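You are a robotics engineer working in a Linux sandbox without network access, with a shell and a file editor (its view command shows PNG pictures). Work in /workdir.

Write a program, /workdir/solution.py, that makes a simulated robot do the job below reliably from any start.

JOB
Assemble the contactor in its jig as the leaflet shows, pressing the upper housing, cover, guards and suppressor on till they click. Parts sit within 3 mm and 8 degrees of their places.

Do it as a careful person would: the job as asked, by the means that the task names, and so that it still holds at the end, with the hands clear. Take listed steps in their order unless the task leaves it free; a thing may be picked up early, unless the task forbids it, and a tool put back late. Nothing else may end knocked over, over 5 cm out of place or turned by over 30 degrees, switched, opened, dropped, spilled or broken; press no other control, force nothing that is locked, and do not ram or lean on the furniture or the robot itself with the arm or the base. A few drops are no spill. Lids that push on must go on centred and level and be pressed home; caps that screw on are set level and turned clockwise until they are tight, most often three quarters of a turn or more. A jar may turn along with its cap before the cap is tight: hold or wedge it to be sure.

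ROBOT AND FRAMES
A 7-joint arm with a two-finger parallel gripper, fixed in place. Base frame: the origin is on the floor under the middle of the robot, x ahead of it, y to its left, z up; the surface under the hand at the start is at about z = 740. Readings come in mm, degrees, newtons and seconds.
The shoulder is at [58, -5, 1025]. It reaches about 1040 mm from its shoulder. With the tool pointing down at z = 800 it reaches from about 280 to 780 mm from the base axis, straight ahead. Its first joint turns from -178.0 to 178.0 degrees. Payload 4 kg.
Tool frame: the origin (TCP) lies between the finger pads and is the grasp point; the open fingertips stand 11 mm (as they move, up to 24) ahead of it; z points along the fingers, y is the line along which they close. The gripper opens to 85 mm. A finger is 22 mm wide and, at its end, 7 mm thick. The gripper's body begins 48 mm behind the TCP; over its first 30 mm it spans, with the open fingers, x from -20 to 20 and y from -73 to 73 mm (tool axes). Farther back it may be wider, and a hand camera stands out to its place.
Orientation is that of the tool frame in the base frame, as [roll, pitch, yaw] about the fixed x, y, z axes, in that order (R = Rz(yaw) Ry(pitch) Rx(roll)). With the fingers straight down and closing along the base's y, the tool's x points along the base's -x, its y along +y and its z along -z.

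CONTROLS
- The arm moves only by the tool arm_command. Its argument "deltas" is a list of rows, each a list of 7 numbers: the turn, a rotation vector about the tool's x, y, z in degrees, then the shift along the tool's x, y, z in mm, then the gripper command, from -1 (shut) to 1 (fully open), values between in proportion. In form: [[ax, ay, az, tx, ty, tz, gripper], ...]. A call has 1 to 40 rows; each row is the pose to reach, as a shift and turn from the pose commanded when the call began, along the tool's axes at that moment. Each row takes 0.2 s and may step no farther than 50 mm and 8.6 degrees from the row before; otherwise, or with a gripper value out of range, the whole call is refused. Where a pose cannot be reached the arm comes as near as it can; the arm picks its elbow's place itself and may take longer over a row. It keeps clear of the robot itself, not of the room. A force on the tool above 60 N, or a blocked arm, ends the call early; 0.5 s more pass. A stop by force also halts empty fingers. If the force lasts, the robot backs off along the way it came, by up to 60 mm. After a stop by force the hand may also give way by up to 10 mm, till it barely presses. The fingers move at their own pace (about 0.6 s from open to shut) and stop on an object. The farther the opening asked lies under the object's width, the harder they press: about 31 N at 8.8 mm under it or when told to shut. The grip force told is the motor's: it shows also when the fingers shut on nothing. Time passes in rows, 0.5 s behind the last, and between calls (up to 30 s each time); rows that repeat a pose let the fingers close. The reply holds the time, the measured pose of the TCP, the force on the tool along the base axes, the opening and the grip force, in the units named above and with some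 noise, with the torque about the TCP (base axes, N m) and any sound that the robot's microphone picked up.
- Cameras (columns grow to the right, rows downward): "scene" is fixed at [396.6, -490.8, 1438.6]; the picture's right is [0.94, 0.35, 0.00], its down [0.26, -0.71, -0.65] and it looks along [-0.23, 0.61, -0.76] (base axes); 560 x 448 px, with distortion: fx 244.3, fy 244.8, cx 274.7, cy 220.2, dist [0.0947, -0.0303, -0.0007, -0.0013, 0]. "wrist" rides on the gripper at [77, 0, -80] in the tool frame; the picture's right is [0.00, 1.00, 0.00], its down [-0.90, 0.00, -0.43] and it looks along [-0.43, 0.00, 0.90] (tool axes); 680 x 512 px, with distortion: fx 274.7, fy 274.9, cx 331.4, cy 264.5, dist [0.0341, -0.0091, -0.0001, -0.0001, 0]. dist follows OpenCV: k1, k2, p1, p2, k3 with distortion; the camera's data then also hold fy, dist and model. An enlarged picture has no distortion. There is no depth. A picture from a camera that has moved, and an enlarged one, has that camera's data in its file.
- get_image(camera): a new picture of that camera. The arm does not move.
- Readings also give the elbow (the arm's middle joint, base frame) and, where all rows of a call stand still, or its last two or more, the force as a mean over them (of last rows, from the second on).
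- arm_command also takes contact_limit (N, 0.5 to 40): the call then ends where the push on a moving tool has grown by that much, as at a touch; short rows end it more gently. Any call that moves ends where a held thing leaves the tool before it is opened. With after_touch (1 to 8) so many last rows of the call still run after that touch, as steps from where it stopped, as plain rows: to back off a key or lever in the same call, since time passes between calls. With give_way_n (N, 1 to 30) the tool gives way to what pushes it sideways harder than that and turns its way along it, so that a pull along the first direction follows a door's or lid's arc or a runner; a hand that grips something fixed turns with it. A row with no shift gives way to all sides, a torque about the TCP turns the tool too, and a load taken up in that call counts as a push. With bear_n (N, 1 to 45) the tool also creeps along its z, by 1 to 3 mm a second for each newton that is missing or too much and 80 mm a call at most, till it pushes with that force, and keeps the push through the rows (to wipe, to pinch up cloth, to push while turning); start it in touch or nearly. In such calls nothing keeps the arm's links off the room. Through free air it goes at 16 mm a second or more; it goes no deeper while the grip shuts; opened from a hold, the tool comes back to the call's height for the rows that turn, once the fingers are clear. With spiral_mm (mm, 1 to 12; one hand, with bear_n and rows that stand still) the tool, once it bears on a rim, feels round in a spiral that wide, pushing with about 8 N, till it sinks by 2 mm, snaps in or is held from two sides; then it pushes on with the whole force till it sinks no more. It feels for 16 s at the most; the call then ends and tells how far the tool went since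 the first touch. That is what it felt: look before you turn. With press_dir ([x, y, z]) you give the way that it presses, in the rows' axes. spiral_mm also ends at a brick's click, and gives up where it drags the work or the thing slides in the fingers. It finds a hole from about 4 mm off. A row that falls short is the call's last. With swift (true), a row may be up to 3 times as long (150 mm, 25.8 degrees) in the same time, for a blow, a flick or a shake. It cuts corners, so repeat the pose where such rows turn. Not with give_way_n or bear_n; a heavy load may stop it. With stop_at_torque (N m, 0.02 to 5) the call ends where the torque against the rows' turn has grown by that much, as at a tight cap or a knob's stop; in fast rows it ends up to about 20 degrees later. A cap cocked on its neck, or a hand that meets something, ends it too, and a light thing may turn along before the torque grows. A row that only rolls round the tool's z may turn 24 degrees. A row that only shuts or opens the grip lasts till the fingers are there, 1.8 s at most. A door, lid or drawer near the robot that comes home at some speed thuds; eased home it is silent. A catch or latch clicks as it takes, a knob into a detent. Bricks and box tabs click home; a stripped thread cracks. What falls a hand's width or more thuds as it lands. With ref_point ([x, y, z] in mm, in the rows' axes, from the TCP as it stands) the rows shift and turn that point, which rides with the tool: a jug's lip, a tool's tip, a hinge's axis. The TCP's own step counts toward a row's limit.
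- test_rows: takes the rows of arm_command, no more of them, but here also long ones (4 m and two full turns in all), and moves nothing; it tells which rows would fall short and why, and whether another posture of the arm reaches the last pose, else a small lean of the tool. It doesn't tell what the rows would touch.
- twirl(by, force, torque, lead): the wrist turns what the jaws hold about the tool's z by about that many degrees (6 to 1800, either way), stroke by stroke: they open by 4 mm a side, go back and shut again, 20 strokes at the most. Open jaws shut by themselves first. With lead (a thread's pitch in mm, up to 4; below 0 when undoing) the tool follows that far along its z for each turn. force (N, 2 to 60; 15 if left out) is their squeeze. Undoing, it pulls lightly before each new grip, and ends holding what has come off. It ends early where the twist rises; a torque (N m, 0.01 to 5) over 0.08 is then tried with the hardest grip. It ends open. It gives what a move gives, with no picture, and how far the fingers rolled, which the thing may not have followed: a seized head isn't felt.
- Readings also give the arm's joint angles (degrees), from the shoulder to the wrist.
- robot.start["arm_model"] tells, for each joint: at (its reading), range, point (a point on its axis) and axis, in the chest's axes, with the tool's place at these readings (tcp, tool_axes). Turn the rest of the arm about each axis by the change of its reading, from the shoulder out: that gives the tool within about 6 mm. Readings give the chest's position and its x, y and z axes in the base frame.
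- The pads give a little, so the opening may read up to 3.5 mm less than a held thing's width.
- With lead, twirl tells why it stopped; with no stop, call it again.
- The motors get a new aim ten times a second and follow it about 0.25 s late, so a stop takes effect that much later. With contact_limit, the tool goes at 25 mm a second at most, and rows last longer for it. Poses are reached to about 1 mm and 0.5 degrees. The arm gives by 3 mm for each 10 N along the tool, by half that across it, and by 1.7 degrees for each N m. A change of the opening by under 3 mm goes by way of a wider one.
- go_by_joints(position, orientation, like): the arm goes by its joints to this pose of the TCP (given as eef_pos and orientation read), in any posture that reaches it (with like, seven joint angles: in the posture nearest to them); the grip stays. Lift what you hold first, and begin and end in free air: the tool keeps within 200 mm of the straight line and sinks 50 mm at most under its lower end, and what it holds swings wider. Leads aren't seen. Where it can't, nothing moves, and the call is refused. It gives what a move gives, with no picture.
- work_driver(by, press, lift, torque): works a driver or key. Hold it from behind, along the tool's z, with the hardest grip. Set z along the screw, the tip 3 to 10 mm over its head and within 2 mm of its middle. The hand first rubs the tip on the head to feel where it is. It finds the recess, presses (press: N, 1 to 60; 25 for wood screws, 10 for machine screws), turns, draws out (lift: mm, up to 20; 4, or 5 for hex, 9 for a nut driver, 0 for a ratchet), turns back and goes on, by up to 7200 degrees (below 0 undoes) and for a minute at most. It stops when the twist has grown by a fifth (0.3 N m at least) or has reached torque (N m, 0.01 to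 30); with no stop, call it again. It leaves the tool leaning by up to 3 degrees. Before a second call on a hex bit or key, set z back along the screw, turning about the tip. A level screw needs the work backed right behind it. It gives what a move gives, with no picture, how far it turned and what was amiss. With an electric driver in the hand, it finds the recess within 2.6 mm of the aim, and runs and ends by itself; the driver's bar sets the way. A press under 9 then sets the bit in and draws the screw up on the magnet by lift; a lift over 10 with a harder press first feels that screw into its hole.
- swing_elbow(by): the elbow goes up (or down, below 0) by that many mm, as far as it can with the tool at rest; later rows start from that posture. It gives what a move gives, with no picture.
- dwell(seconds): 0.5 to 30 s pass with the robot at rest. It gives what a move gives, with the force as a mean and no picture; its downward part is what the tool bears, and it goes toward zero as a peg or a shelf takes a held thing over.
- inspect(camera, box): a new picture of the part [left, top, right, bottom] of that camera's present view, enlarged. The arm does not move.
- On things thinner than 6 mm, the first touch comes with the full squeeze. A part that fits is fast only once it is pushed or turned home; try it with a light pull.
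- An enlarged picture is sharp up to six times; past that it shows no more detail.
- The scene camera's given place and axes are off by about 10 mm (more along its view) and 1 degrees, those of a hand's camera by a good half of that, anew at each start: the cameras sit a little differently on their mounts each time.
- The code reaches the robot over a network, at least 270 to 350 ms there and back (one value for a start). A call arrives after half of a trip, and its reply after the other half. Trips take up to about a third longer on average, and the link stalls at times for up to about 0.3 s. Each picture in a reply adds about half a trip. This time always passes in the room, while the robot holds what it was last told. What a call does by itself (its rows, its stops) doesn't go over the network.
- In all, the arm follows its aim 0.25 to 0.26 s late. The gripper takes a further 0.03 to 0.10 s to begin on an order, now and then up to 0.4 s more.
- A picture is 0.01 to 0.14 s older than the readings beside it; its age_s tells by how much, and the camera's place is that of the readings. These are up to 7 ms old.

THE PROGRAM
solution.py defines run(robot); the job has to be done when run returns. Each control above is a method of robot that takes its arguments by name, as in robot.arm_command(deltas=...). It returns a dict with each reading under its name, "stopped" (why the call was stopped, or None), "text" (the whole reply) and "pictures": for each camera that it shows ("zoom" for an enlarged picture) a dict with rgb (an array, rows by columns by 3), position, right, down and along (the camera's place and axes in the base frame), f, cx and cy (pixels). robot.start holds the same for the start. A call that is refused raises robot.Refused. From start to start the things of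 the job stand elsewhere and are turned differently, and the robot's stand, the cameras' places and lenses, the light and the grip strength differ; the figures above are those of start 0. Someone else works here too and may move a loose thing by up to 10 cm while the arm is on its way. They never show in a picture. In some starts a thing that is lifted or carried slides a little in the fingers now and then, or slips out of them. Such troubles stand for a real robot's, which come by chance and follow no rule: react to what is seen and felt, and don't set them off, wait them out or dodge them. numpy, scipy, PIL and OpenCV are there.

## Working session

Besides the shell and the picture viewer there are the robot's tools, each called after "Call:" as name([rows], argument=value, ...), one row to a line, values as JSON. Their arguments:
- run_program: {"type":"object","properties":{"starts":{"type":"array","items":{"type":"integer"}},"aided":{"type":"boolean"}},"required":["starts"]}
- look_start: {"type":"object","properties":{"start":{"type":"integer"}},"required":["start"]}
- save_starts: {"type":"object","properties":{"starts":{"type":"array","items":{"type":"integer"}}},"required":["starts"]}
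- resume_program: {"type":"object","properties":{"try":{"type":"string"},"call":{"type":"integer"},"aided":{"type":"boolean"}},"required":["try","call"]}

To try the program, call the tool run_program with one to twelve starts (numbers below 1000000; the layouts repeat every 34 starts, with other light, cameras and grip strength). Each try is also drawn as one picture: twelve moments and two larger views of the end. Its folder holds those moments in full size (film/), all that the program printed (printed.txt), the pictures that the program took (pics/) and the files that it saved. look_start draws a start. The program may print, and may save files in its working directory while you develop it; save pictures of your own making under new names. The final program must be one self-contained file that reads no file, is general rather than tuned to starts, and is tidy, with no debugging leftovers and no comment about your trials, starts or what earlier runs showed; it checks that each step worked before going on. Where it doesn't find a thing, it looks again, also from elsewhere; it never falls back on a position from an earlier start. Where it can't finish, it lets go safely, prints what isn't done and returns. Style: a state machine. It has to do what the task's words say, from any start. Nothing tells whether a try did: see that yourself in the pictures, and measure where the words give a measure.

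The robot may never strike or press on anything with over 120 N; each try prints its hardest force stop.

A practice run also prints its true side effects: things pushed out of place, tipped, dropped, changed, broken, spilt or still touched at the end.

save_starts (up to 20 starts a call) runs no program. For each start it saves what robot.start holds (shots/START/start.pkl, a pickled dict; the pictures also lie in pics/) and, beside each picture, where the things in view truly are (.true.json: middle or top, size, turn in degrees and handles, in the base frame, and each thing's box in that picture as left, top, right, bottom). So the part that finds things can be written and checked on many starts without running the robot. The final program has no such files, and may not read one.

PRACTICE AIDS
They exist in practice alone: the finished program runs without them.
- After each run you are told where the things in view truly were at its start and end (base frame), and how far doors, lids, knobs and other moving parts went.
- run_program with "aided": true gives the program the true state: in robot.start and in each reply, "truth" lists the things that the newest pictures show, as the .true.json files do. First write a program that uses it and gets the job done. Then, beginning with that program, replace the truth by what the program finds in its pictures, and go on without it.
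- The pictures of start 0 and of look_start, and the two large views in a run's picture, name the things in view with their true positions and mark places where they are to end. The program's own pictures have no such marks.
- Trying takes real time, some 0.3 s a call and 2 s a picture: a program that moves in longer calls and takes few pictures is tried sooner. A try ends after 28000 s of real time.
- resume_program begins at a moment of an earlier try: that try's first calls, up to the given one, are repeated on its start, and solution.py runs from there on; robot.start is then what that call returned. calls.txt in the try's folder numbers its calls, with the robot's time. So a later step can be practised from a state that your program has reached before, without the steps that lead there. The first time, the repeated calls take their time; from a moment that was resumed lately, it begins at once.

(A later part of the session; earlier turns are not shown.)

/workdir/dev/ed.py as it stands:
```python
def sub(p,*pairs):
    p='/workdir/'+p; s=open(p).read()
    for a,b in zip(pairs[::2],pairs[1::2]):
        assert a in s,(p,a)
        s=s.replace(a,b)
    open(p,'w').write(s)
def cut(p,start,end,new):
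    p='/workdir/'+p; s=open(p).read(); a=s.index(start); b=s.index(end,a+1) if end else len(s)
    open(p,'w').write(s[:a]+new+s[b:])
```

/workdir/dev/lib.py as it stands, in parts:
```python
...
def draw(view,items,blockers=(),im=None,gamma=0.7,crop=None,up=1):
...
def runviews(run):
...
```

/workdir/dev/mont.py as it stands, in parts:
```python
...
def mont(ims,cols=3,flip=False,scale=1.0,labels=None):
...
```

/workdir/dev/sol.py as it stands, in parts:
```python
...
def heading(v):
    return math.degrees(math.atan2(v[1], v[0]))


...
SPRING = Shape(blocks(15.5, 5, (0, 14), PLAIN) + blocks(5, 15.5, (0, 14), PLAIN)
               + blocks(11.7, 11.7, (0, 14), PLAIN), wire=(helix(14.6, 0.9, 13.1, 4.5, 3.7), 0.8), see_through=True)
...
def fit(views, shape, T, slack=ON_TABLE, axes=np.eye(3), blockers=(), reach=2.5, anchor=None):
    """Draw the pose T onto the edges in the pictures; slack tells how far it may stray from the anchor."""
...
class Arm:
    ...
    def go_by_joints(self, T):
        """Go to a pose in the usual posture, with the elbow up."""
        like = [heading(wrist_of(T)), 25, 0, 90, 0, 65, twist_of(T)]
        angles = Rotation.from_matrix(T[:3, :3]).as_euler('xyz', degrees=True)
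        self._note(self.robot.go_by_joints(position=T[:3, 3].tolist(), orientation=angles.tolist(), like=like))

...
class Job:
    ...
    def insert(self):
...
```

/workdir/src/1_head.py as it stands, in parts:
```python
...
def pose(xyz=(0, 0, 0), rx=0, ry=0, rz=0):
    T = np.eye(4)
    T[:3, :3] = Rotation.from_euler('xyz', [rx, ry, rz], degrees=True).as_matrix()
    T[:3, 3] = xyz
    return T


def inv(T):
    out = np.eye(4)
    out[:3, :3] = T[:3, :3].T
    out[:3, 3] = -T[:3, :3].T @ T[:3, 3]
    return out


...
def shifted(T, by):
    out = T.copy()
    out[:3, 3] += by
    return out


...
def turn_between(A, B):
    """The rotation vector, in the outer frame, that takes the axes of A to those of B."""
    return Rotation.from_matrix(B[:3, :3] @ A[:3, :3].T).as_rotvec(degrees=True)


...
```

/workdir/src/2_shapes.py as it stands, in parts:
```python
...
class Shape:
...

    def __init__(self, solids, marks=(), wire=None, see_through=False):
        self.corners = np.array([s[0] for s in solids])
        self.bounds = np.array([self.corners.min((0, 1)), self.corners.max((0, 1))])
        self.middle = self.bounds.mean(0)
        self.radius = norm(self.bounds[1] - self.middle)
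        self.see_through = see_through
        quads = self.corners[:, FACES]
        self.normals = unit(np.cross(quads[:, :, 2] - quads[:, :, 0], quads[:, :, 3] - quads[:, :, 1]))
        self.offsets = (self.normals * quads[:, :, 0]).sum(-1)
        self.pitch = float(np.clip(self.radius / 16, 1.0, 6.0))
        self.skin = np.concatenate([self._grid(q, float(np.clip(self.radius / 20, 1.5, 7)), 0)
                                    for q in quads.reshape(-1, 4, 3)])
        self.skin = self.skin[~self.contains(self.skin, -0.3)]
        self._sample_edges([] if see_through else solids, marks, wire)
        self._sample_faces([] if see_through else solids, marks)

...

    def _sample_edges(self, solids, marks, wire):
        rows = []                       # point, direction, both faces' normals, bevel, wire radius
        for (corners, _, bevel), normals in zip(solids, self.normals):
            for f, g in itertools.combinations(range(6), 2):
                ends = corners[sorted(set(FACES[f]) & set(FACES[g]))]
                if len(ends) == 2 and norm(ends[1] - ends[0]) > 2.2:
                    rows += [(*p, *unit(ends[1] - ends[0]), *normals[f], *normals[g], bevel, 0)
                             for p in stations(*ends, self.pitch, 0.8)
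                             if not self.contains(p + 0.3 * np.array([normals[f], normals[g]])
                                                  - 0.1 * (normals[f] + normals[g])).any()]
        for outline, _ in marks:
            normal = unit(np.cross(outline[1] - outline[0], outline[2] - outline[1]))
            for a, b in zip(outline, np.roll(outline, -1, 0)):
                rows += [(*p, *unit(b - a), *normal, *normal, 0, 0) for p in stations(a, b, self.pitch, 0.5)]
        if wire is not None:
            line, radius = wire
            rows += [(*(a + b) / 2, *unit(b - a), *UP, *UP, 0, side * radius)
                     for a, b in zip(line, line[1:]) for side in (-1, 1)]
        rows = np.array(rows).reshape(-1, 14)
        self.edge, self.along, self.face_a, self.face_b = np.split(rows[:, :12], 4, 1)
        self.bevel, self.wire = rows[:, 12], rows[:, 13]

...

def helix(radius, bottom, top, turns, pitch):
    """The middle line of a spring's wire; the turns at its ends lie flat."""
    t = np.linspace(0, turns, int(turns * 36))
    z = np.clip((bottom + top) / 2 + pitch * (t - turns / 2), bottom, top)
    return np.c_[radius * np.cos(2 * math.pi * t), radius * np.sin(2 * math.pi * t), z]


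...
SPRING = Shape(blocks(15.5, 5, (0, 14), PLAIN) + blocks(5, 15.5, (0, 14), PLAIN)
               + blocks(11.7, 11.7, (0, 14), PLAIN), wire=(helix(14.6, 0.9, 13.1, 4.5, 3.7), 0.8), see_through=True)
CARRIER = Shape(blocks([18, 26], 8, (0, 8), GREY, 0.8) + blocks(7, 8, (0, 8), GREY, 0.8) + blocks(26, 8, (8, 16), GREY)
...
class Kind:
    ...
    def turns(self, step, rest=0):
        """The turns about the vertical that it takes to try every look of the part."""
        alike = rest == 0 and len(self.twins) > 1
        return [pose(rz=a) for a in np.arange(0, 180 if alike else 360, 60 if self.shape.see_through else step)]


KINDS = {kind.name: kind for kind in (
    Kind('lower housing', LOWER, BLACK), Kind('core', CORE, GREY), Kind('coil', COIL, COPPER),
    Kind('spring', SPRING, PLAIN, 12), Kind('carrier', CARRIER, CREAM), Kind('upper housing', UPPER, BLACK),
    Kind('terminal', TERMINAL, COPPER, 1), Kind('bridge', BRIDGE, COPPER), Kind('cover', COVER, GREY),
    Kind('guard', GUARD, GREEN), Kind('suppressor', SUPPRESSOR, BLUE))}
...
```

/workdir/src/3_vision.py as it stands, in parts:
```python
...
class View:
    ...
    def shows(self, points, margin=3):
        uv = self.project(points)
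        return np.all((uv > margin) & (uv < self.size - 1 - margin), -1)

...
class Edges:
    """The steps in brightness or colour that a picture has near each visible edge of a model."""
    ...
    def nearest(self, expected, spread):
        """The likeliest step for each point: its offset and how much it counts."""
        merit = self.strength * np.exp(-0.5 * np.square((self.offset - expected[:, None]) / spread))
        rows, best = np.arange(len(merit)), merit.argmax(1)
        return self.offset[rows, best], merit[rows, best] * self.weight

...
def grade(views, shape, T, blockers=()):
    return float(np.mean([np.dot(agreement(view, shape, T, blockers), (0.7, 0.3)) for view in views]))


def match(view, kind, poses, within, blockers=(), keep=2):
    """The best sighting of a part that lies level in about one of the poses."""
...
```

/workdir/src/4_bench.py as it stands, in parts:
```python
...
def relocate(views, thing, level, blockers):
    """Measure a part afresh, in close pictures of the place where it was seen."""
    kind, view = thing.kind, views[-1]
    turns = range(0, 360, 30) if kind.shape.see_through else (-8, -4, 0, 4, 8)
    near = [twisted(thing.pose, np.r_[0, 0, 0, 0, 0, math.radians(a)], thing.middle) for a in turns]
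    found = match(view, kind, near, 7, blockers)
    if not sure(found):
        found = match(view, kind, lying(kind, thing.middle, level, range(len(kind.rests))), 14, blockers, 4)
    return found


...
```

```bash
cd /workdir && cat > solution.py <<'E'
def run(robot):
    def show(tag,r): print(tag,r['clock'],r['eef_pos'],r.get('mean force',r['wrist_force']),r['wrist_torque'],r['gripper_width'],r['grip_force'],[l for l in r['text'].split('\n') if 'heard' in l],r['stopped'])
    show('open',robot.arm_command(deltas=[[0,0,0,0,0,0,round(60/42.5-1,3)]]))
    for i in range(3): show('  dwell',robot.dwell(seconds=0.5))
    robot.inspect(camera='wrist',box=[201,200,461,396])
    robot.inspect(camera='scene',box=[330,100,430,180])
    show('up',robot.arm_command(deltas=[[0,0,0,0,0,-6,round(60/42.5-1,3)]],give_way_n=30))
    for i in range(2): show('  dwell',robot.dwell(seconds=0.5))
    robot.inspect(camera='wrist',box=[201,200,461,396])
E
```

```text
(no output)
```

Call:
resume_program(try="016_start0", call=227, aided=true)

```text
start 0: the program ran to its end; ended at 481 s after 10 calls; force stops 0; side effects: none; picture: runs/018_start0/film.png
truly, at the start (base frame, mm): lower housing middle [681.0, 383.0, 763.0], turned -169.0 degrees; magnet core middle [575.0, 402.0, 755.0], turned 48.0 degrees; copper coil middle [459.0, 169.0, 751.0], turned 175.0 degrees; return spring middle [442.0, 103.0, 747.0], turned 30.0 degrees; contact carrier middle [534.0, 324.0, 757.0], turned -13.0 degrees; brass terminal middle [349.0, 69.0, 748.0], turned 99.0 degrees; brass terminal middle [429.0, -124.0, 748.0], turned 33.0 degrees; brass terminal middle [599.0, -40.0, 748.0], turned 5.0 degrees; brass terminal middle [644.0, -17.0, 748.0], turned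 52.0 degrees; brass terminal middle [697.0, 110.0, 748.0], turned 106.0 degrees; brass terminal middle [553.0, -175.0, 748.0], turned 49.0 degrees; contact bridge middle [502.0, 196.0, 751.0], turned 82.0 degrees; contact bridge middle [352.0, 161.0, 751.0], turned 45.0 degrees; contact bridge middle [666.0, 134.0, 744.0], turned 102.0 degrees; upper housing middle [447.0, 288.0, 758.0], turned 86.0 degrees; arc cover middle [659.0, 279.0, 755.0], turned -132.0 degrees
truly, at the end (base frame, mm): lower housing middle [595.0, 173.0, 773.0], turned -90.0 degrees; contact carrier middle [595.0, 174.0, 805.0], turned -90.0 degrees; brass terminal middle [349.0, 69.0, 748.0], turned 99.0 degrees; brass terminal middle [429.0, -124.0, 748.0], turned 33.0 degrees; brass terminal middle [599.0, -40.0, 748.0], turned 5.0 degrees; brass terminal middle [644.0, -17.0, 748.0], turned 52.0 degrees; brass terminal middle [697.0, 110.0, 748.0], turned 106.0 degrees; brass terminal middle [553.0, -175.0, 748.0], turned 49.0 degrees; contact bridge middle [502.0, 196.0, 751.0], turned 82.0 degrees; contact bridge middle [352.0, 161.0, 751.0], turned 45.0 degrees; contact bridge middle [666.0, 134.0, 744.0], turned 102.0 degrees; upper housing middle [595.0, 173.0, 804.0], turned 90.0 degrees; arc cover middle [659.0, 279.0, 755.0], turned -132.0 degrees; finger guard middle [729.0, -161.0, 749.0], turned -18.0 degrees; finger guard middle [700.0, -86.0, 749.0], turned -83.0 degrees; surge suppressor middle [519.0, -2.0, 750.0], turned -16.0 degrees
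open 471.1 [595.4, 176.9, 821.2] [0.15, 0.33, -1.02] [-0.02, 0.01, -0.01] 60.0 0.0 [] None
  dwell 472.4 [595.4, 176.8, 821.0] [-0.1, 0.15, 0.0] [0.0, 0.03, 0.03] 60.0 0.1 [] None
  dwell 473.8 [595.4, 176.8, 821.0] [-0.23, -0.05, -0.01] [0.0, -0.01, -0.01] 60.0 0.1 [] None
  dwell 475.2 [595.4, 176.9, 821.0] [0.43, -0.14, -0.11] [0.01, 0.0, 0.01] 60.0 0.1 [] None
up 477.4 [594.8, 176.9, 827.3] [1.1, 0.3, 0.3] [0.03, 0.01, 0.01] 60.0 0.1 [] None
  dwell 478.8 [594.9, 176.6, 826.8] [-0.17, 0.1, -0.12] [0.01, -0.03, 0.01] 60.0 0.1 [] None
  dwell 480.2 [595.0, 176.6, 826.9] [-0.03, -0.08, -0.07] [0.0, -0.01, 0.04] 60.0 0.1 [] None
```

```bash
cd /workdir && cat > solution.py <<'E'
def run(robot):
    def show(tag,r): print(tag,r['clock'],r['eef_pos'],r.get('mean force',r['wrist_force']),r['gripper_width'],r['grip_force'],[l for l in r['text'].split('\n') if 'heard' in l],r['stopped'])
    for w in (57,58.5,59.5):
        show('shut',robot.arm_command(deltas=[[0,0,0,0,0,0,-1]]))
        show('up',robot.arm_command(deltas=[[0,0,0,0,0,-3,-1]],give_way_n=30))
        show('  dwell',robot.dwell(seconds=0.5))
        show('open %g'%w,robot.arm_command(deltas=[[0,0,0,0,0,0,round(w/42.5-1,3)]]))
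        for i in range(2): show('  dwell',robot.dwell(seconds=0.5))
        show('down',robot.arm_command(deltas=[[0,0,0,0,0,3,round(w/42.5-1,3)]],give_way_n=30))
E
```

```text
(no output)
```

Call:
resume_program(try="016_start0", call=227)

```text
start 0: the program ran to its end; ended at 497 s after 21 calls; force stops 0; side effects: none; picture: runs/019_start0/film.png
truly, at the start (base frame, mm): lower housing middle [681.0, 383.0, 763.0], turned -169.0 degrees; magnet core middle [575.0, 402.0, 755.0], turned 48.0 degrees; copper coil middle [459.0, 169.0, 751.0], turned 175.0 degrees; return spring middle [442.0, 103.0, 747.0], turned 30.0 degrees; contact carrier middle [534.0, 324.0, 757.0], turned -13.0 degrees; brass terminal middle [349.0, 69.0, 748.0], turned 99.0 degrees; brass terminal middle [429.0, -124.0, 748.0], turned 33.0 degrees; brass terminal middle [599.0, -40.0, 748.0], turned 5.0 degrees; brass terminal middle [644.0, -17.0, 748.0], turned 52.0 degrees; brass terminal middle [697.0, 110.0, 748.0], turned 106.0 degrees; brass terminal middle [553.0, -175.0, 748.0], turned 49.0 degrees; contact bridge middle [502.0, 196.0, 751.0], turned 82.0 degrees; contact bridge middle [352.0, 161.0, 751.0], turned 45.0 degrees; contact bridge middle [666.0, 134.0, 744.0], turned 102.0 degrees; upper housing middle [447.0, 288.0, 758.0], turned 86.0 degrees; arc cover middle [659.0, 279.0, 755.0], turned -132.0 degrees
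truly, at the end (base frame, mm): lower housing middle [595.0, 174.0, 773.0], turned -90.0 degrees; contact carrier middle [595.0, 173.0, 805.0], turned -90.0 degrees; brass terminal middle [349.0, 69.0, 748.0], turned 99.0 degrees; brass terminal middle [429.0, -124.0, 748.0], turned 33.0 degrees; brass terminal middle [599.0, -40.0, 748.0], turned 5.0 degrees; brass terminal middle [644.0, -17.0, 748.0], turned 52.0 degrees; brass terminal middle [697.0, 110.0, 748.0], turned 106.0 degrees; brass terminal middle [553.0, -175.0, 748.0], turned 49.0 degrees; contact bridge middle [502.0, 196.0, 751.0], turned 82.0 degrees; contact bridge middle [352.0, 161.0, 751.0], turned 45.0 degrees; contact bridge middle [666.0, 134.0, 744.0], turned 102.0 degrees; upper housing middle [595.0, 174.0, 804.0], turned 91.0 degrees; arc cover middle [659.0, 279.0, 755.0], turned -132.0 degrees; finger guard middle [729.0, -161.0, 749.0], turned -18.0 degrees; finger guard middle [700.0, -86.0, 749.0], turned -83.0 degrees; surge suppressor middle [519.0, -2.0, 750.0], turned -16.0 degrees
shut 469.9 [594.7, 177.0, 822.2] [0.17, 2.64, -4.74] 53.9 30.0 [] None
up 471.0 [595.2, 175.0, 825.5] [0.0, 0.1, -3.3] 53.9 30.2 [] None
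  dwell 472.4 [595.2, 176.0, 825.2] [-0.16, -0.11, -3.44] 53.9 30.2 [] None
open 57 474.0 [595.2, 176.1, 826.5] [0.0, -0.02, -0.77] 57.3 0.1 [] None
  dwell 475.4 [595.2, 176.1, 826.5] [0.03, 0.01, -0.13] 57.3 0.1 [] None
  dwell 476.8 [595.2, 176.1, 826.5] [0.24, 0.01, -0.01] 57.3 0.0 [] None
down 477.9 [595.2, 176.0, 824.0] [-0.1, -0.3, 1.0] 57.3 0.1 [] None
shut 479.6 [595.2, 176.1, 823.9] [-0.02, -0.13, 0.3] 53.9 30.8 [] None
up 480.8 [594.6, 175.9, 824.8] [0.2, 0.0, -4.8] 53.9 31.0 [] None
  dwell 482.1 [594.9, 176.0, 825.3] [0.07, -0.21, -3.61] 53.9 30.3 [] None
open 58.5 483.4 [594.9, 176.1, 826.6] [0.15, -0.26, -1.02] 58.2 0.1 [] None
  dwell 484.8 [594.8, 176.1, 826.3] [0.09, 0.05, -0.04] 58.2 0.1 [] None
  dwell 486.2 [594.8, 176.0, 826.3] [0.14, -0.03, 0.14] 58.2 0.1 [] None
down 487.3 [595.1, 175.9, 823.9] [0.1, 0.0, -0.5] 58.2 0.1 [] None
shut 489.1 [595.0, 176.0, 823.9] [0.04, 0.18, -0.02] 53.9 30.8 [] None
up 490.2 [594.7, 175.9, 824.9] [-0.5, 0.3, -3.9] 53.9 30.3 [] None
  dwell 491.6 [595.0, 176.0, 825.5] [0.07, 0.2, -3.62] 53.9 30.9 [] None
open 59.5 493.2 [595.1, 176.2, 826.6] [0.18, 0.01, -0.65] 59.2 0.1 [] None
  dwell 494.6 [595.1, 176.2, 826.6] [-0.13, 0.03, 0.1] 59.2 0.1 [] None
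  dwell 495.9 [595.1, 176.2, 826.6] [-0.17, -0.14, 0.06] 59.2 0.0 [] None
down 497.1 [595.1, 176.0, 823.1] [0.4, 0.6, 0.8] 59.2 0.1 [] None
```

```bash
cd /workdir && cat src/1_head.py > solution.py && cat >> solution.py <<'E'
def run(robot):
    rng=np.random.default_rng(1); np.set_printoptions(precision=1,suppress=True,linewidth=200)
    r=robot.go_by_joints(position=[595,100,860],orientation=[180,0,90],like=[10,25,0,90,0,65,80])
    tool=lambda r: pose(r['eef_pos'],*r['orientation'])
    base=tool(r); out=open('log.txt','w')
    def mv(r,goal,gain,hold,**o):
        D=inv(tool(r))@goal
        row=[*(turn_between(np.eye(4),D)*gain),*(D[:3,3]*gain),1]
        return robot.arm_command(deltas=[row]*(1+hold),**o)
    for name,gain,hold,o in (('give',1,2,dict(give_way_n=30)),('give.6',.6,2,dict(give_way_n=30)),('plain',1,2,{}),('plain.5',.5,2,{})):
        E=[]
        for i in range(7):
            goal=shifted(base,rng.uniform(-6,6,3)); e=[]
            r=mv(r,goal,1,hold,**o); e.append((tool(r)[:3,3]-goal[:3,3])[:2])
            for k in range(3):
                r=mv(r,goal,gain,hold,**o); e.append((tool(r)[:3,3]-goal[:3,3])[:2])
            r=robot.dwell(seconds=0.5); e.append((tool(r)[:3,3]-goal[:3,3])[:2])
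            r=robot.arm_command(deltas=[[0,0,0,0,0,2,1],[0,0,0,0,0,4,1]],give_way_n=30,contact_limit=5); e.append((tool(r)[:3,3]-goal[:3,3])[:2])
            print(name,*e,file=out); E.append(e)
        print(name,'rms',np.sqrt((np.array(E)**2).sum(2).mean(0)).round(2).tolist())
E
```

```text
(no output)
```

Call:
run_program(starts=[0], aided=true)

```text
start 0: the program ran to its end; ended at 248 s after 169 calls; force stops 0; side effects: none; picture: runs/020_start0/film.png
truly, at the start (base frame, mm): lower housing middle [681.0, 383.0, 763.0], turned -169.0 degrees; magnet core middle [575.0, 402.0, 755.0], turned 48.0 degrees; copper coil middle [459.0, 169.0, 751.0], turned 175.0 degrees; return spring middle [442.0, 103.0, 747.0], turned 30.0 degrees; contact carrier middle [534.0, 324.0, 757.0], turned -13.0 degrees; brass terminal middle [349.0, 69.0, 748.0], turned 99.0 degrees; brass terminal middle [429.0, -124.0, 748.0], turned 33.0 degrees; brass terminal middle [599.0, -40.0, 748.0], turned 5.0 degrees; brass terminal middle [644.0, -17.0, 748.0], turned 52.0 degrees; brass terminal middle [697.0, 110.0, 748.0], turned 106.0 degrees; brass terminal middle [553.0, -175.0, 748.0], turned 49.0 degrees; contact bridge middle [502.0, 196.0, 751.0], turned 82.0 degrees; contact bridge middle [352.0, 161.0, 751.0], turned 45.0 degrees; contact bridge middle [666.0, 134.0, 744.0], turned 102.0 degrees; upper housing middle [447.0, 288.0, 758.0], turned 86.0 degrees; arc cover middle [659.0, 279.0, 755.0], turned -132.0 degrees
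truly, at the end (base frame, mm): magnet core middle [575.0, 402.0, 755.0], turned 48.0 degrees; copper coil middle [459.0, 169.0, 751.0], turned 175.0 degrees; return spring middle [442.0, 103.0, 747.0], turned 30.0 degrees; contact carrier middle [534.0, 324.0, 757.0], turned -13.0 degrees; brass terminal middle [349.0, 69.0, 748.0], turned 99.0 degrees; brass terminal middle [429.0, -124.0, 748.0], turned 33.0 degrees; brass terminal middle [599.0, -40.0, 748.0], turned 5.0 degrees; brass terminal middle [644.0, -17.0, 748.0], turned 52.0 degrees; brass terminal middle [697.0, 110.0, 748.0], turned 106.0 degrees; brass terminal middle [553.0, -175.0, 748.0], turned 49.0 degrees; contact bridge middle [502.0, 196.0, 751.0], turned 82.0 degrees; contact bridge middle [352.0, 161.0, 751.0], turned 45.0 degrees; contact bridge middle [666.0, 134.0, 744.0], turned 102.0 degrees; upper housing middle [447.0, 288.0, 758.0], turned 86.0 degrees; finger guard middle [729.0, -161.0, 749.0], turned -18.0 degrees; finger guard middle [700.0, -86.0, 749.0], turned -83.0 degrees
give rms [0.57, 0.43, 0.73, 0.42, 0.42, 0.56]
give.6 rms [0.8, 0.4, 0.46, 0.5, 0.49, 0.47]
plain rms [1.01, 0.64, 0.76, 0.43, 0.44, 0.72]
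plain.5 rms [0.69, 0.7, 0.67, 0.68, 0.71, 0.49]
```

```bash
cd /workdir && cat runs/020_start0/printed.txt; cat runs/020_start0/log.txt | sed 's/  */ /g'
```

```text
give rms [0.57, 0.43, 0.73, 0.42, 0.42, 0.56]
give.6 rms [0.8, 0.4, 0.46, 0.5, 0.49, 0.47]
plain rms [1.01, 0.64, 0.76, 0.43, 0.44, 0.72]
plain.5 rms [0.69, 0.7, 0.67, 0.68, 0.71, 0.49]
give [0.6 0.1] [ 0.1 -0.2] [ 0.1 -0.2] [ 0.1 -0.2] [ 0.1 -0.2] [ 0.1 -0.2]
give [-0.6 -0.2] [0.2 0.4] [0.5 0.4] [-0.8 -0.1] [-0.8 -0.1] [-0.4 -0.2]
give [0.4 0.3] [-0.6 -0.1] [ 0.5 -0.8] [0.1 0.2] [0.1 0.2] [-0.2 -0. ]
give [0.5 0.4] [-0.4 0.1] [-0.4 0.1] [-0.1 0.1] [-0. 0.1] [-0. -0.1]
give [ 0. -0.3] [ 0.1 -0.4] [-0.4 0.6] [ 0.1 -0.4] [ 0.1 -0.4] [ 0. -0.3]
give [0.7 0.6] [-0.4 0.1] [ 0.1 -0.9] [-0.4 0.2] [-0.5 0.1] [0.1 0.3]
give [-0. 0.4] [-0.1 0.4] [ 0.4 -0.8] [-0. 0.4] [-0. 0.3] [-1.2 -0.4]
give.6 [1. 0.9] [-0.3 0.6] [ 0.2 -0.4] [ 0.2 -0.4] [ 0.2 -0.4] [ 0.2 -0.2]
give.6 [-0.4 0.7] [ 0.2 -0.2] [ 0.2 -0.1] [ 0.3 -0.4] [ 0.3 -0.3] [ 0.5 -0.3]
give.6 [-0.4 0.3] [-0.3 0.3] [-0.3 0.4] [ 0.1 -0.5] [ 0.1 -0.5] [ 0.1 -0.5]
give.6 [0.5 1.1] [ 0.1 -0.6] [ 0. -0.6] [-0.5 0.5] [-0.5 0.5] [-0.3 0.6]
give.6 [0.3 0. ] [ 0.2 -0.1] [0.2 0. ] [0.2 0. ] [0.2 0. ] [-0.1 -0.1]
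give.6 [-0.1 0.3] [-0.1 0.3] [ 0.5 -0.5] [ 0.4 -0.5] [ 0.4 -0.5] [-0.5 -0.1]
give.6 [0.1 0.1] [-0. 0.1] [-0. 0.1] [0.2 0. ] [0.1 0. ] [-0.1 0.3]
plain [ 0.9 -1.2] [-0.4 -0. ] [-0.9 0.8] [0.4 0.2] [0.4 0.2] [0.7 0.2]
plain [-0.2 -0.4] [-0.4 0.6] [-0.2 -0.8] [ 0.5 -0.3] [ 0.5 -0.4] [ 1. -0.2]
plain [-0.5 0.1] [-0.5 -0. ] [ 0.1 -0. ] [ 0.1 -0. ] [ 0.1 -0. ] [-0.2 0.3]
plain [ 0.6 -0.6] [0.1 0.5] [-0.6 -1. ] [-0.3 0.5] [-0.3 0.5] [-0.3 0.7]
plain [-0.4 -0.4] [0.7 0. ] [0.2 0.1] [0.2 0. ] [0.2 0. ] [-0.7 -0.3]
plain [ 0.7 -0.9] [-0. 1.1] [ 0.5 -0.3] [ 0.5 -0.3] [ 0.5 -0.3] [-0.1 -0.6]
plain [0.3 1.4] [-0.1 -0.2] [-0.1 -0.1] [-0.1 -0.1] [-0.1 -0.1] [-0.6 -0.3]
plain.5 [ 1. -0.4] [ 1. -0.4] [-0.3 -1.1] [-0.5 0.2] [-0.5 0.2] [-0.3 0.2]
plain.5 [-0.2 0.4] [ 0.1 -0.4] [-0.2 0.5] [-0.2 0.5] [-0.2 0.5] [-0.4 0.4]
plain.5 [-0.3 0.2] [-0.3 0.3] [-0.3 0.3] [-0.2 0.4] [-0.2 0.4] [-0.2 0.2]
plain.5 [-0.6 -0.8] [-0.6 -0.9] [0.1 0.4] [0.1 0.4] [0.1 0.4] [0.3 0.3]
plain.5 [-0.3 -0.2] [-0.5 0.6] [-0.2 -0.4] [-0.6 0.6] [-0.6 0.7] [-0.3 0.4]
plain.5 [-0.5 0.7] [-0.3 -0. ] [0.9 0.2] [0.9 0.2] [0.9 0.2] [0.8 0.2]
plain.5 [0.2 0.3] [-0.1 0.3] [-0. 0.3] [-0.8 -0.1] [-0.9 -0. ] [-0.2 0.1]
```

```bash
cd /workdir && cat > dev/t16.py <<'E'
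from lib import *
V=runviews('016_start0')
ims=[]
for n in (131,134,138,141,149,168):
    v=V[n]; im=np.ascontiguousarray(v.rgb[...,::-1]); ims.append(im); print(n,im.shape,[ (q['centre'],q['yaw'],q['size']) for q in (v.info['truth']['things'] if isinstance(v.info['truth'],dict) else v.info['truth']) if 'spring' in q['name']])
    cv2.imwrite(f'/tmp/s{n}.png',im)
E
python dev/t16.py && python dev/mont.py /tmp/m.png /tmp/s131.png /tmp/s134.png /tmp/s138.png /tmp/s141.png /tmp/s149.png /tmp/s168.png -c 3 -s 0.8; cat dev/mont.py
```

```text
131 (513, 680, 3) [([442.0, 103.0, 747.0], 30.0, [32.0, 32.0, 14.0])]
134 (513, 680, 3) [([442.0, 103.0, 747.0], 30.0, [32.0, 32.0, 14.0])]
138 (513, 680, 3) [([442.0, 103.0, 747.0], 30.0, [32.0, 32.0, 14.0])]
141 (513, 680, 3) [([442.0, 103.0, 747.0], 30.0, [32.0, 32.0, 14.0])]
149 (513, 680, 3) [([595.0, 172.0, 811.0], 109.0, [32.0, 32.0, 14.0])]
168 (513, 680, 3) [([593.0, 171.0, 790.0], 107.0, [32.0, 32.0, 14.0])]
import cv2,glob,sys,numpy as np
def mont(ims,cols=3,flip=False,scale=1.0,labels=None):
    H=max(i.shape[0] for i in ims); W=max(i.shape[1] for i in ims)
    out=np.zeros((H*((len(ims)+cols-1)//cols),W*cols,3),np.uint8)
    for k,i in enumerate(ims):
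        if flip: i=i[::-1,::-1]
        i=np.ascontiguousarray(i)
        if labels: cv2.putText(i,labels[k],(5,22),0,0.7,(0,0,255),2)
        out[k//cols*H:k//cols*H+i.shape[0],k%cols*W:k%cols*W+i.shape[1]]=i
    if scale!=1: out=cv2.resize(out,None,fx=scale,fy=scale,interpolation=cv2.INTER_AREA)
    return out
if __name__=='__main__':
    import argparse
    ap=argparse.ArgumentParser(); ap.add_argument('out'); ap.add_argument('files',nargs='+'); ap.add_argument('-c',type=int,default=3); ap.add_argument('-f',action='store_true'); ap.add_argument('-s',type=float,default=1); ap.add_argument('-g',type=float,default=1)
    a=ap.parse_args()
    ims=[cv2.imread(f) for f in a.files]
    if a.g!=1: ims=[(255*(i/255.)**a.g).astype(np.uint8) for i in ims]
    cv2.imwrite(a.out,mont(ims,a.c,a.f,a.s,[f.split('/')[-1][:-4] for f in a.files]))
```

View /tmp/m.png

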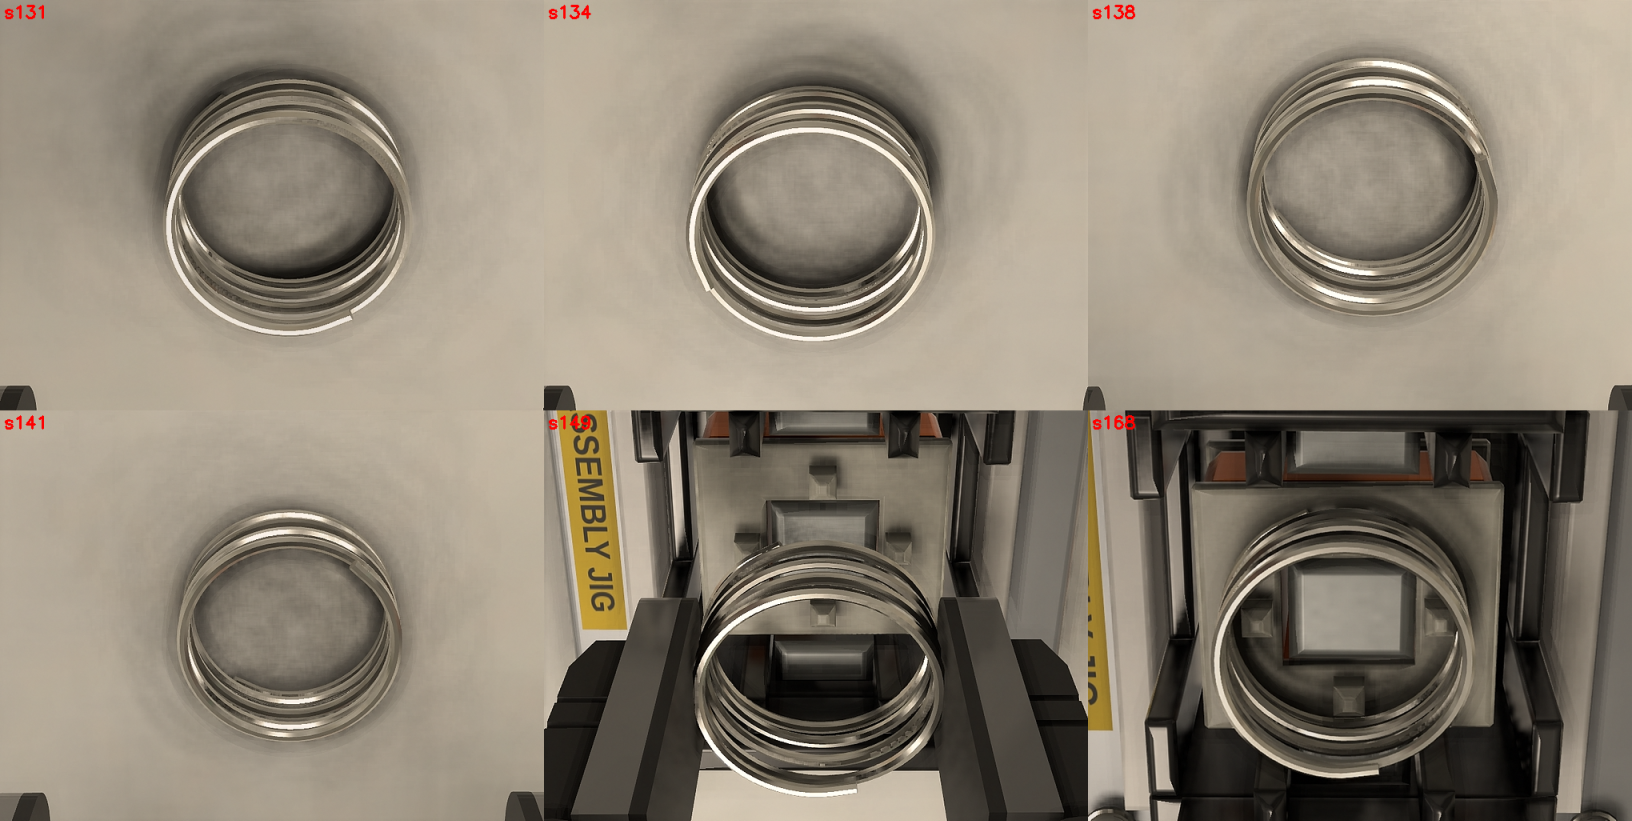

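```bash
cd /workdir && cat > dev/t17.py <<'E'
from lib import *
V=runviews('016_start0'); vs=[V[n] for n in (131,134,138,141)]
def sc(sh,T,views): 
    out=[]
    for v in views:
        e=Edges(v,sh,T,1.05); out.append(e.nearest(np.zeros(len(e.point)),0.35)[1].sum()/e.weight.sum())
    return np.array(out)
res=[]
for a in range(0,360,15):
    T=fit(vs,SPRING,pose((442,103,740),rz=a),reach=1.5); s=sc(SPRING,T,vs); print(a,T[:3,3],'%.0f'%heading(T[:,0]),s); res.append((s.mean(),T))
T=max(res,key=lambda r:r[0])[1]
ims=[draw(v,[(SPRING,T)],crop=2,up=1) for v in vs]
cv2.imwrite('/tmp/m.png',mont(ims,2,scale=1.4))
E
python dev/t17.py
```

```text
0 [442.22 103.28 740.1 ] -21 [0.67 0.71 0.66 0.66]
15 [442.19 103.28 740.13] -11 [0.67 0.71 0.66 0.66]
30 [442.2  103.32 740.24] 7 [0.66 0.72 0.67 0.67]
45 [442.21 103.26 740.15] 14 [0.66 0.71 0.66 0.67]
60 [442.25 103.24 740.05] 37 [0.65 0.7  0.66 0.66]
75 [442.26 103.28 740.  ] 55 [0.65 0.7  0.66 0.66]
90 [442.2  103.29 739.89] 64 [0.65 0.69 0.66 0.65]
105 [442.18 103.3  739.87] 73 [0.65 0.7  0.66 0.65]
120 [442.1  103.25 739.88] 97 [0.65 0.69 0.65 0.64]
135 [442.14 103.21 739.92] 124 [0.65 0.69 0.65 0.63]
150 [442.19 103.14 739.92] 162 [0.65 0.69 0.65 0.63]
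165 [442.23 103.11 739.95] 176 [0.65 0.69 0.65 0.64]
180 [442.21 103.09 739.97] -172 [0.65 0.69 0.66 0.64]
195 [442.22 103.09 739.99] -158 [0.65 0.69 0.66 0.64]
210 [442.21 103.1  740.  ] -145 [0.65 0.69 0.66 0.64]
225 [442.2  103.15 739.96] -130 [0.66 0.69 0.66 0.65]
240 [442.21 103.24 739.91] -120 [0.67 0.69 0.67 0.65]
255 [442.2  103.21 739.89] -107 [0.67 0.69 0.66 0.65]
270 [442.24 103.23 739.87] -85 [0.68 0.7  0.66 0.65]
285 [442.21 103.22 739.86] -73 [0.67 0.7  0.66 0.65]
300 [442.2  103.24 739.89] -57 [0.68 0.71 0.66 0.65]
315 [442.21 103.25 739.93] -48 [0.67 0.71 0.67 0.66]
330 [442.22 103.27 739.96] -42 [0.67 0.71 0.66 0.66]
345 [442.21 103.26 740.  ] -36 [0.67 0.71 0.66 0.66]
```

```bash
cd /workdir && python - <<'E'
import sys; sys.path.insert(0,'dev')
from ed import *
cut('src/2_shapes.py','def helix(','POLES =','''def ring(radius, z):
    a = np.linspace(0, 2 * math.pi, 49)
    return np.c_[radius * np.cos(a), radius * np.sin(a), np.full(49, z)]


''')
sub('src/2_shapes.py','wire=(helix(14.6, 0.9, 13.1, 4.5, 3.7), 0.8), see_through=True)','wires=[(ring(14.6, z), 0.95) for z in (1.1, 12.9)])',
 'def __init__(self, solids, marks=(), wire=None, see_through=False):','def __init__(self, solids, marks=(), wires=()):',
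 'self.see_through = see_through','self.see_through = bool(wires)',
 '[] if see_through else solids, marks, wire)','[] if wires else solids, marks, wires)','[] if see_through else solids, marks)','[] if wires else solids, marks)',
 'def _sample_edges(self, solids, marks, wire):','def _sample_edges(self, solids, marks, wires):',
 '''        if wire is not None:
            line, radius = wire
''','''        for line, radius in wires:
''',
 '''        alike = rest == 0 and len(self.twins) > 1
        return [pose(rz=a) for a in np.arange(0, 180 if alike else 360, 60 if self.shape.see_through else step)]''',
 '''        round_, folds = self.shape.see_through, len(self.twins)
        return [pose(rz=a) for a in range(0, (1 if round_ else 360 // folds) if rest == 0 else 360, step)]''')
sub('src/4_bench.py','turns = range(0, 360, 30) if kind.shape.see_through else (-8, -4, 0, 4, 8)','turns = (-8, -4, 0, 4, 8)')
E
cat > dev/t17.py <<'E'
from lib import *
V=runviews('016_start0'); K=KINDS['spring']; rng=np.random.default_rng(0)
for n in (131,134,138,141,53,50,47,44,41,38,35,32):
    v=V[n]
    if not v.shows(np.array([442,103,747.])): continue
    out=[]
    for k in range(5):
        t=match(v,K,[pose((442+rng.uniform(-4,4),103+rng.uniform(-4,4),740),rz=rng.uniform(0,360))],7); out.append('%s %.2f'%((t.pose[:3,3]-[442.2,103.25,740]).round(1),t.score))
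    print(n,*out)
v=V[149]; T=v.info['tool']@v.info['held']
for dx in (-4,-3,-2,-1,0,1,2,3,4):
    F=fit([v],SPRING,v.info['tool']@pose((dx,0,0))@v.info['held'],(3,.3,.2,.6,1,.6),v.info['tool'][:3,:3]); print(dx,(inv(v.info['tool'])@F)[:3,3]-v.info['held'][:3,3],'%.2f'%grade([v],SPRING,F))
E
python dev/t17.py; cat dev/t14.py
```

```text
131 [ 1.4 -0.3 -0. ] 0.88 [ 1.4 -0.1 -0. ] 0.87 [ 1.4 -0.3 -0. ] 0.88 [ 1.4 -0.4 -0. ] 0.88 [ 1.4 -0.3 -0. ] 0.88
134 [ 1.1  4.9 -0. ] 0.67 [ 1.1  4.9 -0. ] 0.66 [0.5 5.8 0. ] 0.63 [ 0.5  1.9 -0. ] 0.88 [ 0.4  1.1 -0. ] 0.95
138 [0.6 0.2 0. ] 0.86 [1.3 0.3 0. ] 0.84 [ 1.5 -0.  -0. ] 0.81 [1.5 0.6 0. ] 0.84 [ 0.8  0.8 -0. ] 0.84
141 [-0.4  1.2  0. ] 0.83 [ 0.1  1.9 -0. ] 0.85 [-0.1  1.3 -0. ] 0.82 [ 0.1  1.  -0.1] 0.90 [ 0.1  1.9 -0. ] 0.84
53 [0.6 4.  0. ] 0.64 [ 0.7  3.7 -0. ] 0.66 [0.2 4.1 0. ] 0.62 [0.3 4.  0. ] 0.63 [ 0.3  3.9 -0. ] 0.64
44 [ 1.6  1.9 -0. ] 0.74 [2.5 2.5 0. ] 0.71 [2.8 2.2 0. ] 0.70 [ 2.1  2.4 -0. ] 0.72 [ 1.7  2.1 -0. ] 0.74
41 [ 2.5 -2.2  0. ] 0.71 [ 2.5 -2.4 -0. ] 0.71 [ 2.4 -3.1 -0. ] 0.70 [ 1.5 -1.7 -0. ] 0.73 [ 2.4 -2.9 -0. ] 0.71
-4 [-2.83  0.    0.01] 0.90
-3 [-2.51  0.02  0.02] 0.92
-2 [-1.69  0.02  0.01] 0.92
-1 [-0.8   0.09  0.02] 0.96
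0 [-0.69 -0.03 -0.01] 0.95
1 [ 0.37 -0.06  0.01] 0.93
2 [ 1.74  0.15 -0.  ] 0.90
3 [ 2.55 -0.02 -0.01] 0.81
4 [4.01 0.04 0.01] 0.79
from t6 import *
import json
cal=pickle.load(open('cal.pkl','rb')); k=KINDS['spring']; ims=[];labs=[]
W=runviews('015_start0'); data=[(0,[W[41],W[44]])]
for s in J0:
    V=load(s); m,j=cal[s]; data.append((s,[View(v,toolT(v)@m,cast_of(V[0]['rgb']),fingers(toolT(v),85)) for v in V if v['name']=='survey']))
for s,ws in data:
    tr=json.load(open(f'/workdir/shots/{s}/pics/000_scene.true.json'))['things']
    for w in ws:
        o=[]
        for q in tr:
            c=np.array(q['centre'])
            if hidden(w,c[None]+np.array([[25,25,0],[-25,25,0],[25,-25,0],[-25,-25,0]]),()).any(): continue
            f=search(w,SPRING,lying(k,c,740.3,[0]),15); t=match(w,k,lying(k,c,740.3,[0]),15)
            if 'spring' in q['name']:
                print(s,'TRUE search %.2f grade %.2f'%(f[0][0],t.score),t.middle-c); ims.append(cv2.resize(draw(w,[],up=1)[None][0],None,fx=1,fy=1)); u,v=w.project(c); ims[-1]=cv2.resize(cv2.getRectSubPix(ims[-1],(80,80),(float(u),float(v))),(160,160),interpolation=cv2.INTER_CUBIC); labs.append('%.2f'%t.score)
            else: o.append((f[0][0],t.score))
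        if o: print('    false max',np.max(o,0))
cv2.imwrite('/workdir/pics/m.png',mont(ims,8,labels=labs))
```

```bash
cd /workdir/dev && cat t6.py | head -20; timeout 500 python t14.py 2>&1 | tail -80 | awk '{printf "%s | ", $0} END {print ""}' | sed 's/  */ /g' | cut -c1-3500
```

```text
from lib import *
def load(s): return pickle.load(open(f'/workdir/runs/011_start{s}/views.pkl','rb'))
J0={0:(594.5,173.3),1:(637,-179),5:(591,-28),6:(604,73),9:(593,121),10:(647,76)}
if __name__=='__main__':
  out={}
  for s in J0:
    V=load(s); cast=cast_of(V[0]['rgb']); t=time.time()
    shots=[(toolT(v),View(v,None,cast)) for v in V if v['name']=='jig']
    m,j,e=calibrate(shots,MOUNT0,pose((*J0[s],740),rz=-90))
    d=inv(MOUNT0)@m; print(s,d[:3,3],turn_between(np.eye(4),d),j[:3,3],'%.2f'%heading(j[:,0]),'rms %.2f'%e,'%.1fs'%(time.time()-t))
    m,j,e=calibrate(shots,m,j)
    d=inv(MOUNT0)@m; print(s,d[:3,3],turn_between(np.eye(4),d),j[:3,3],'%.2f'%heading(j[:,0]),'rms %.2f'%e,np.array([agreement(w,JIG,fit([w],JIG,j,FREE))[0] for _,w in shots]))
    out[s]=(m,j)
  pickle.dump(out,open('cal.pkl','wb'))
0 TRUE search 0.61 grade 0.71 [ 3.32 -1.65 0.3 ] | false max [0.26 0. ] | 0 TRUE search 0.68 grade 0.75 [1.51 1.72 0.3 ] | false max [0.45 0.4 ] | false max [0.27 0. ] | 0 TRUE search 0.60 grade 0.60 [-0.18 4.87 0.31] | false max [0.42 0.39] | false max [0.39 0.43] | 0 TRUE search 0.69 grade 0.81 [1.45 1.24 0.32] | false max [0.47 0.41] | false max [0.24 0. ] | false max [0.31 0.31] | false max [0.36 0.33] | false max [0.4 0.25] | false max [0.29 0. ] | false max [0.3 0. ] | false max [0.36 0.36] | 1 TRUE search 0.53 grade 0.47 [0.94 0.88 0.31] | false max [0.45 0.36] | false max [0.43 0.34] | false max [0.33 0.25] | false max [0.32 0.23] | false max [0.28 0. ] | false max [0.38 0.37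] | false max [0.49 0.49] | 5 TRUE search 0.78 grade 0.57 [3.11 3.28 0.31] | false max [0.45 0.37] | false max [0.28 0. ] | false max [0.26 0. ] | false max [0.42 0.27] | false max [0.36 0.34] | false max [0.34 0.29] | 6 TRUE search 0.53 grade 0.61 [0.77 0.58 0.3 ] | 6 TRUE search 0.65 grade 0.69 [1.93 0.63 0.3 ] | false max [0.51 0.4 ] | false max [0.26 0. ] | false max [0.33 0.25] | false max [0.25 0. ] | false max [0.31 0.22] | false max [0.39 0.36] | 9 TRUE search 0.55 grade 0.56 [0.72 1.56 0.31] | false max [0.41 0.39] | false max [0.41 0.35] | false max [0.35 0.3 ] | false max [0.31 0.22] | false max [0.3 0.22] | false max [0.48 0.33] | false max [0.34 0.28] | false max [0.27 0. ] | false max [0.45 0.38] | false max [0.42 0.31] | false max [0.37 0.32] | false max [0.43 0.3 ] | false max [0.39 0.36] | 
```

```bash
cd /workdir && sed -i 's/wires=\[(ring(14.6, z), 0.95) for z in (1.1, 12.9)\])/wires=[(ring(14.6, z), 0.85) for z in (1, 5, 9, 13)])/' src/2_shapes.py && cd dev && timeout 500 python t14.py 2>&1 | awk '/TRUE/{print} /false/{gsub(/[\[\]]/,""); if($4>m)m=$4} END {print "false max", m}' | sed 's/  */ /g'; cd ..; python dev/t17.py
```

```text
0 TRUE search 0.61 grade 0.74 [ 1.97 -3.15 0.3 ]
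0 TRUE search 0.69 grade 0.91 [0.14 0.4 0.32]
0 TRUE search 0.61 grade 0.60 [-1.08 4.68 0.31]
0 TRUE search 0.71 grade 0.63 [3.44 3.26 0.28]
1 TRUE search 0.53 grade 0.57 [0.6 0.05 0.31]
5 TRUE search 0.79 grade 0.89 [ 0.37 -1.12 0.33]
6 TRUE search 0.53 grade 0.64 [0.65 0.28 0.31]
6 TRUE search 0.66 grade 0.75 [-0.25 0.47 0.31]
9 TRUE search 0.56 grade 0.68 [0.1 0.38 0.33]
false max 0.46
131 [ 1.4 -0.3 -0.1] 0.90 [ 2.2 -0.4 -0.1] 0.83 [ 2.3 -0.3 -0.1] 0.84 [ 1.4 -0.2 -0. ] 0.90 [ 1.2 -0.1 -0.1] 0.92
134 [ 0.4  3.6 -0. ] 0.80 [ 1.1  4.5 -0. ] 0.70 [ 1.   4.3 -0. ] 0.73 [0.8 4.3 0. ] 0.73 [0.7 4.2 0. ] 0.72
138 [ 0.6  0.3 -0. ] 0.92 [ 0.8  1.  -0.1] 0.90 [ 1.4 -0.1 -0. ] 0.87 [1.2 0.4 0. ] 0.89 [ 0.7  0.8 -0.1] 0.91
141 [ 0.   2.1 -0. ] 0.87 [0.2 1.5 0.1] 0.91 [ 0.2  2.  -0. ] 0.88 [0.2 1.7 0.1] 0.91 [0.2 1.6 0.1] 0.92
53 [0.7 4.1 0. ] 0.63 [ 0.4  4.7 -0. ] 0.60 [0.4 4.8 0. ] 0.59 [ 0.5  5.2 -0. ] 0.59 [0.5 4.8 0. ] 0.60
44 [3.  2.8 0. ] 0.63 [ 3.4  2.8 -0. ] 0.61 [3.8 3.3 0. ] 0.57 [3.9 3.3 0. ] 0.58 [3.4 3.1 0. ] 0.60
41 [ 2.8 -2.1 -0. ] 0.76 [ 1.1 -1.5 -0. ] 0.82 [ 2.4 -3.1 -0. ] 0.72 [ 2.5 -3.2 -0. ] 0.72 [ 2.3 -1.9  0. ] 0.76
-4 [-2.91  0.16  0.01] 0.96
-3 [-2.71  0.13 -0.03] 0.97
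-2 [-1.83 -0.06 -0.03] 0.97
-1 [-0.68  0.12  0.03] 1.00
0 [-0.15 -0.04 -0.02] 1.00
1 [0.53 0.02 0.01] 0.99
2 [1.53 0.18 0.03] 0.98
3 [2.68 0.01 0.04] 0.89
4 [ 3.28  0.08 -0.01] 0.86
```

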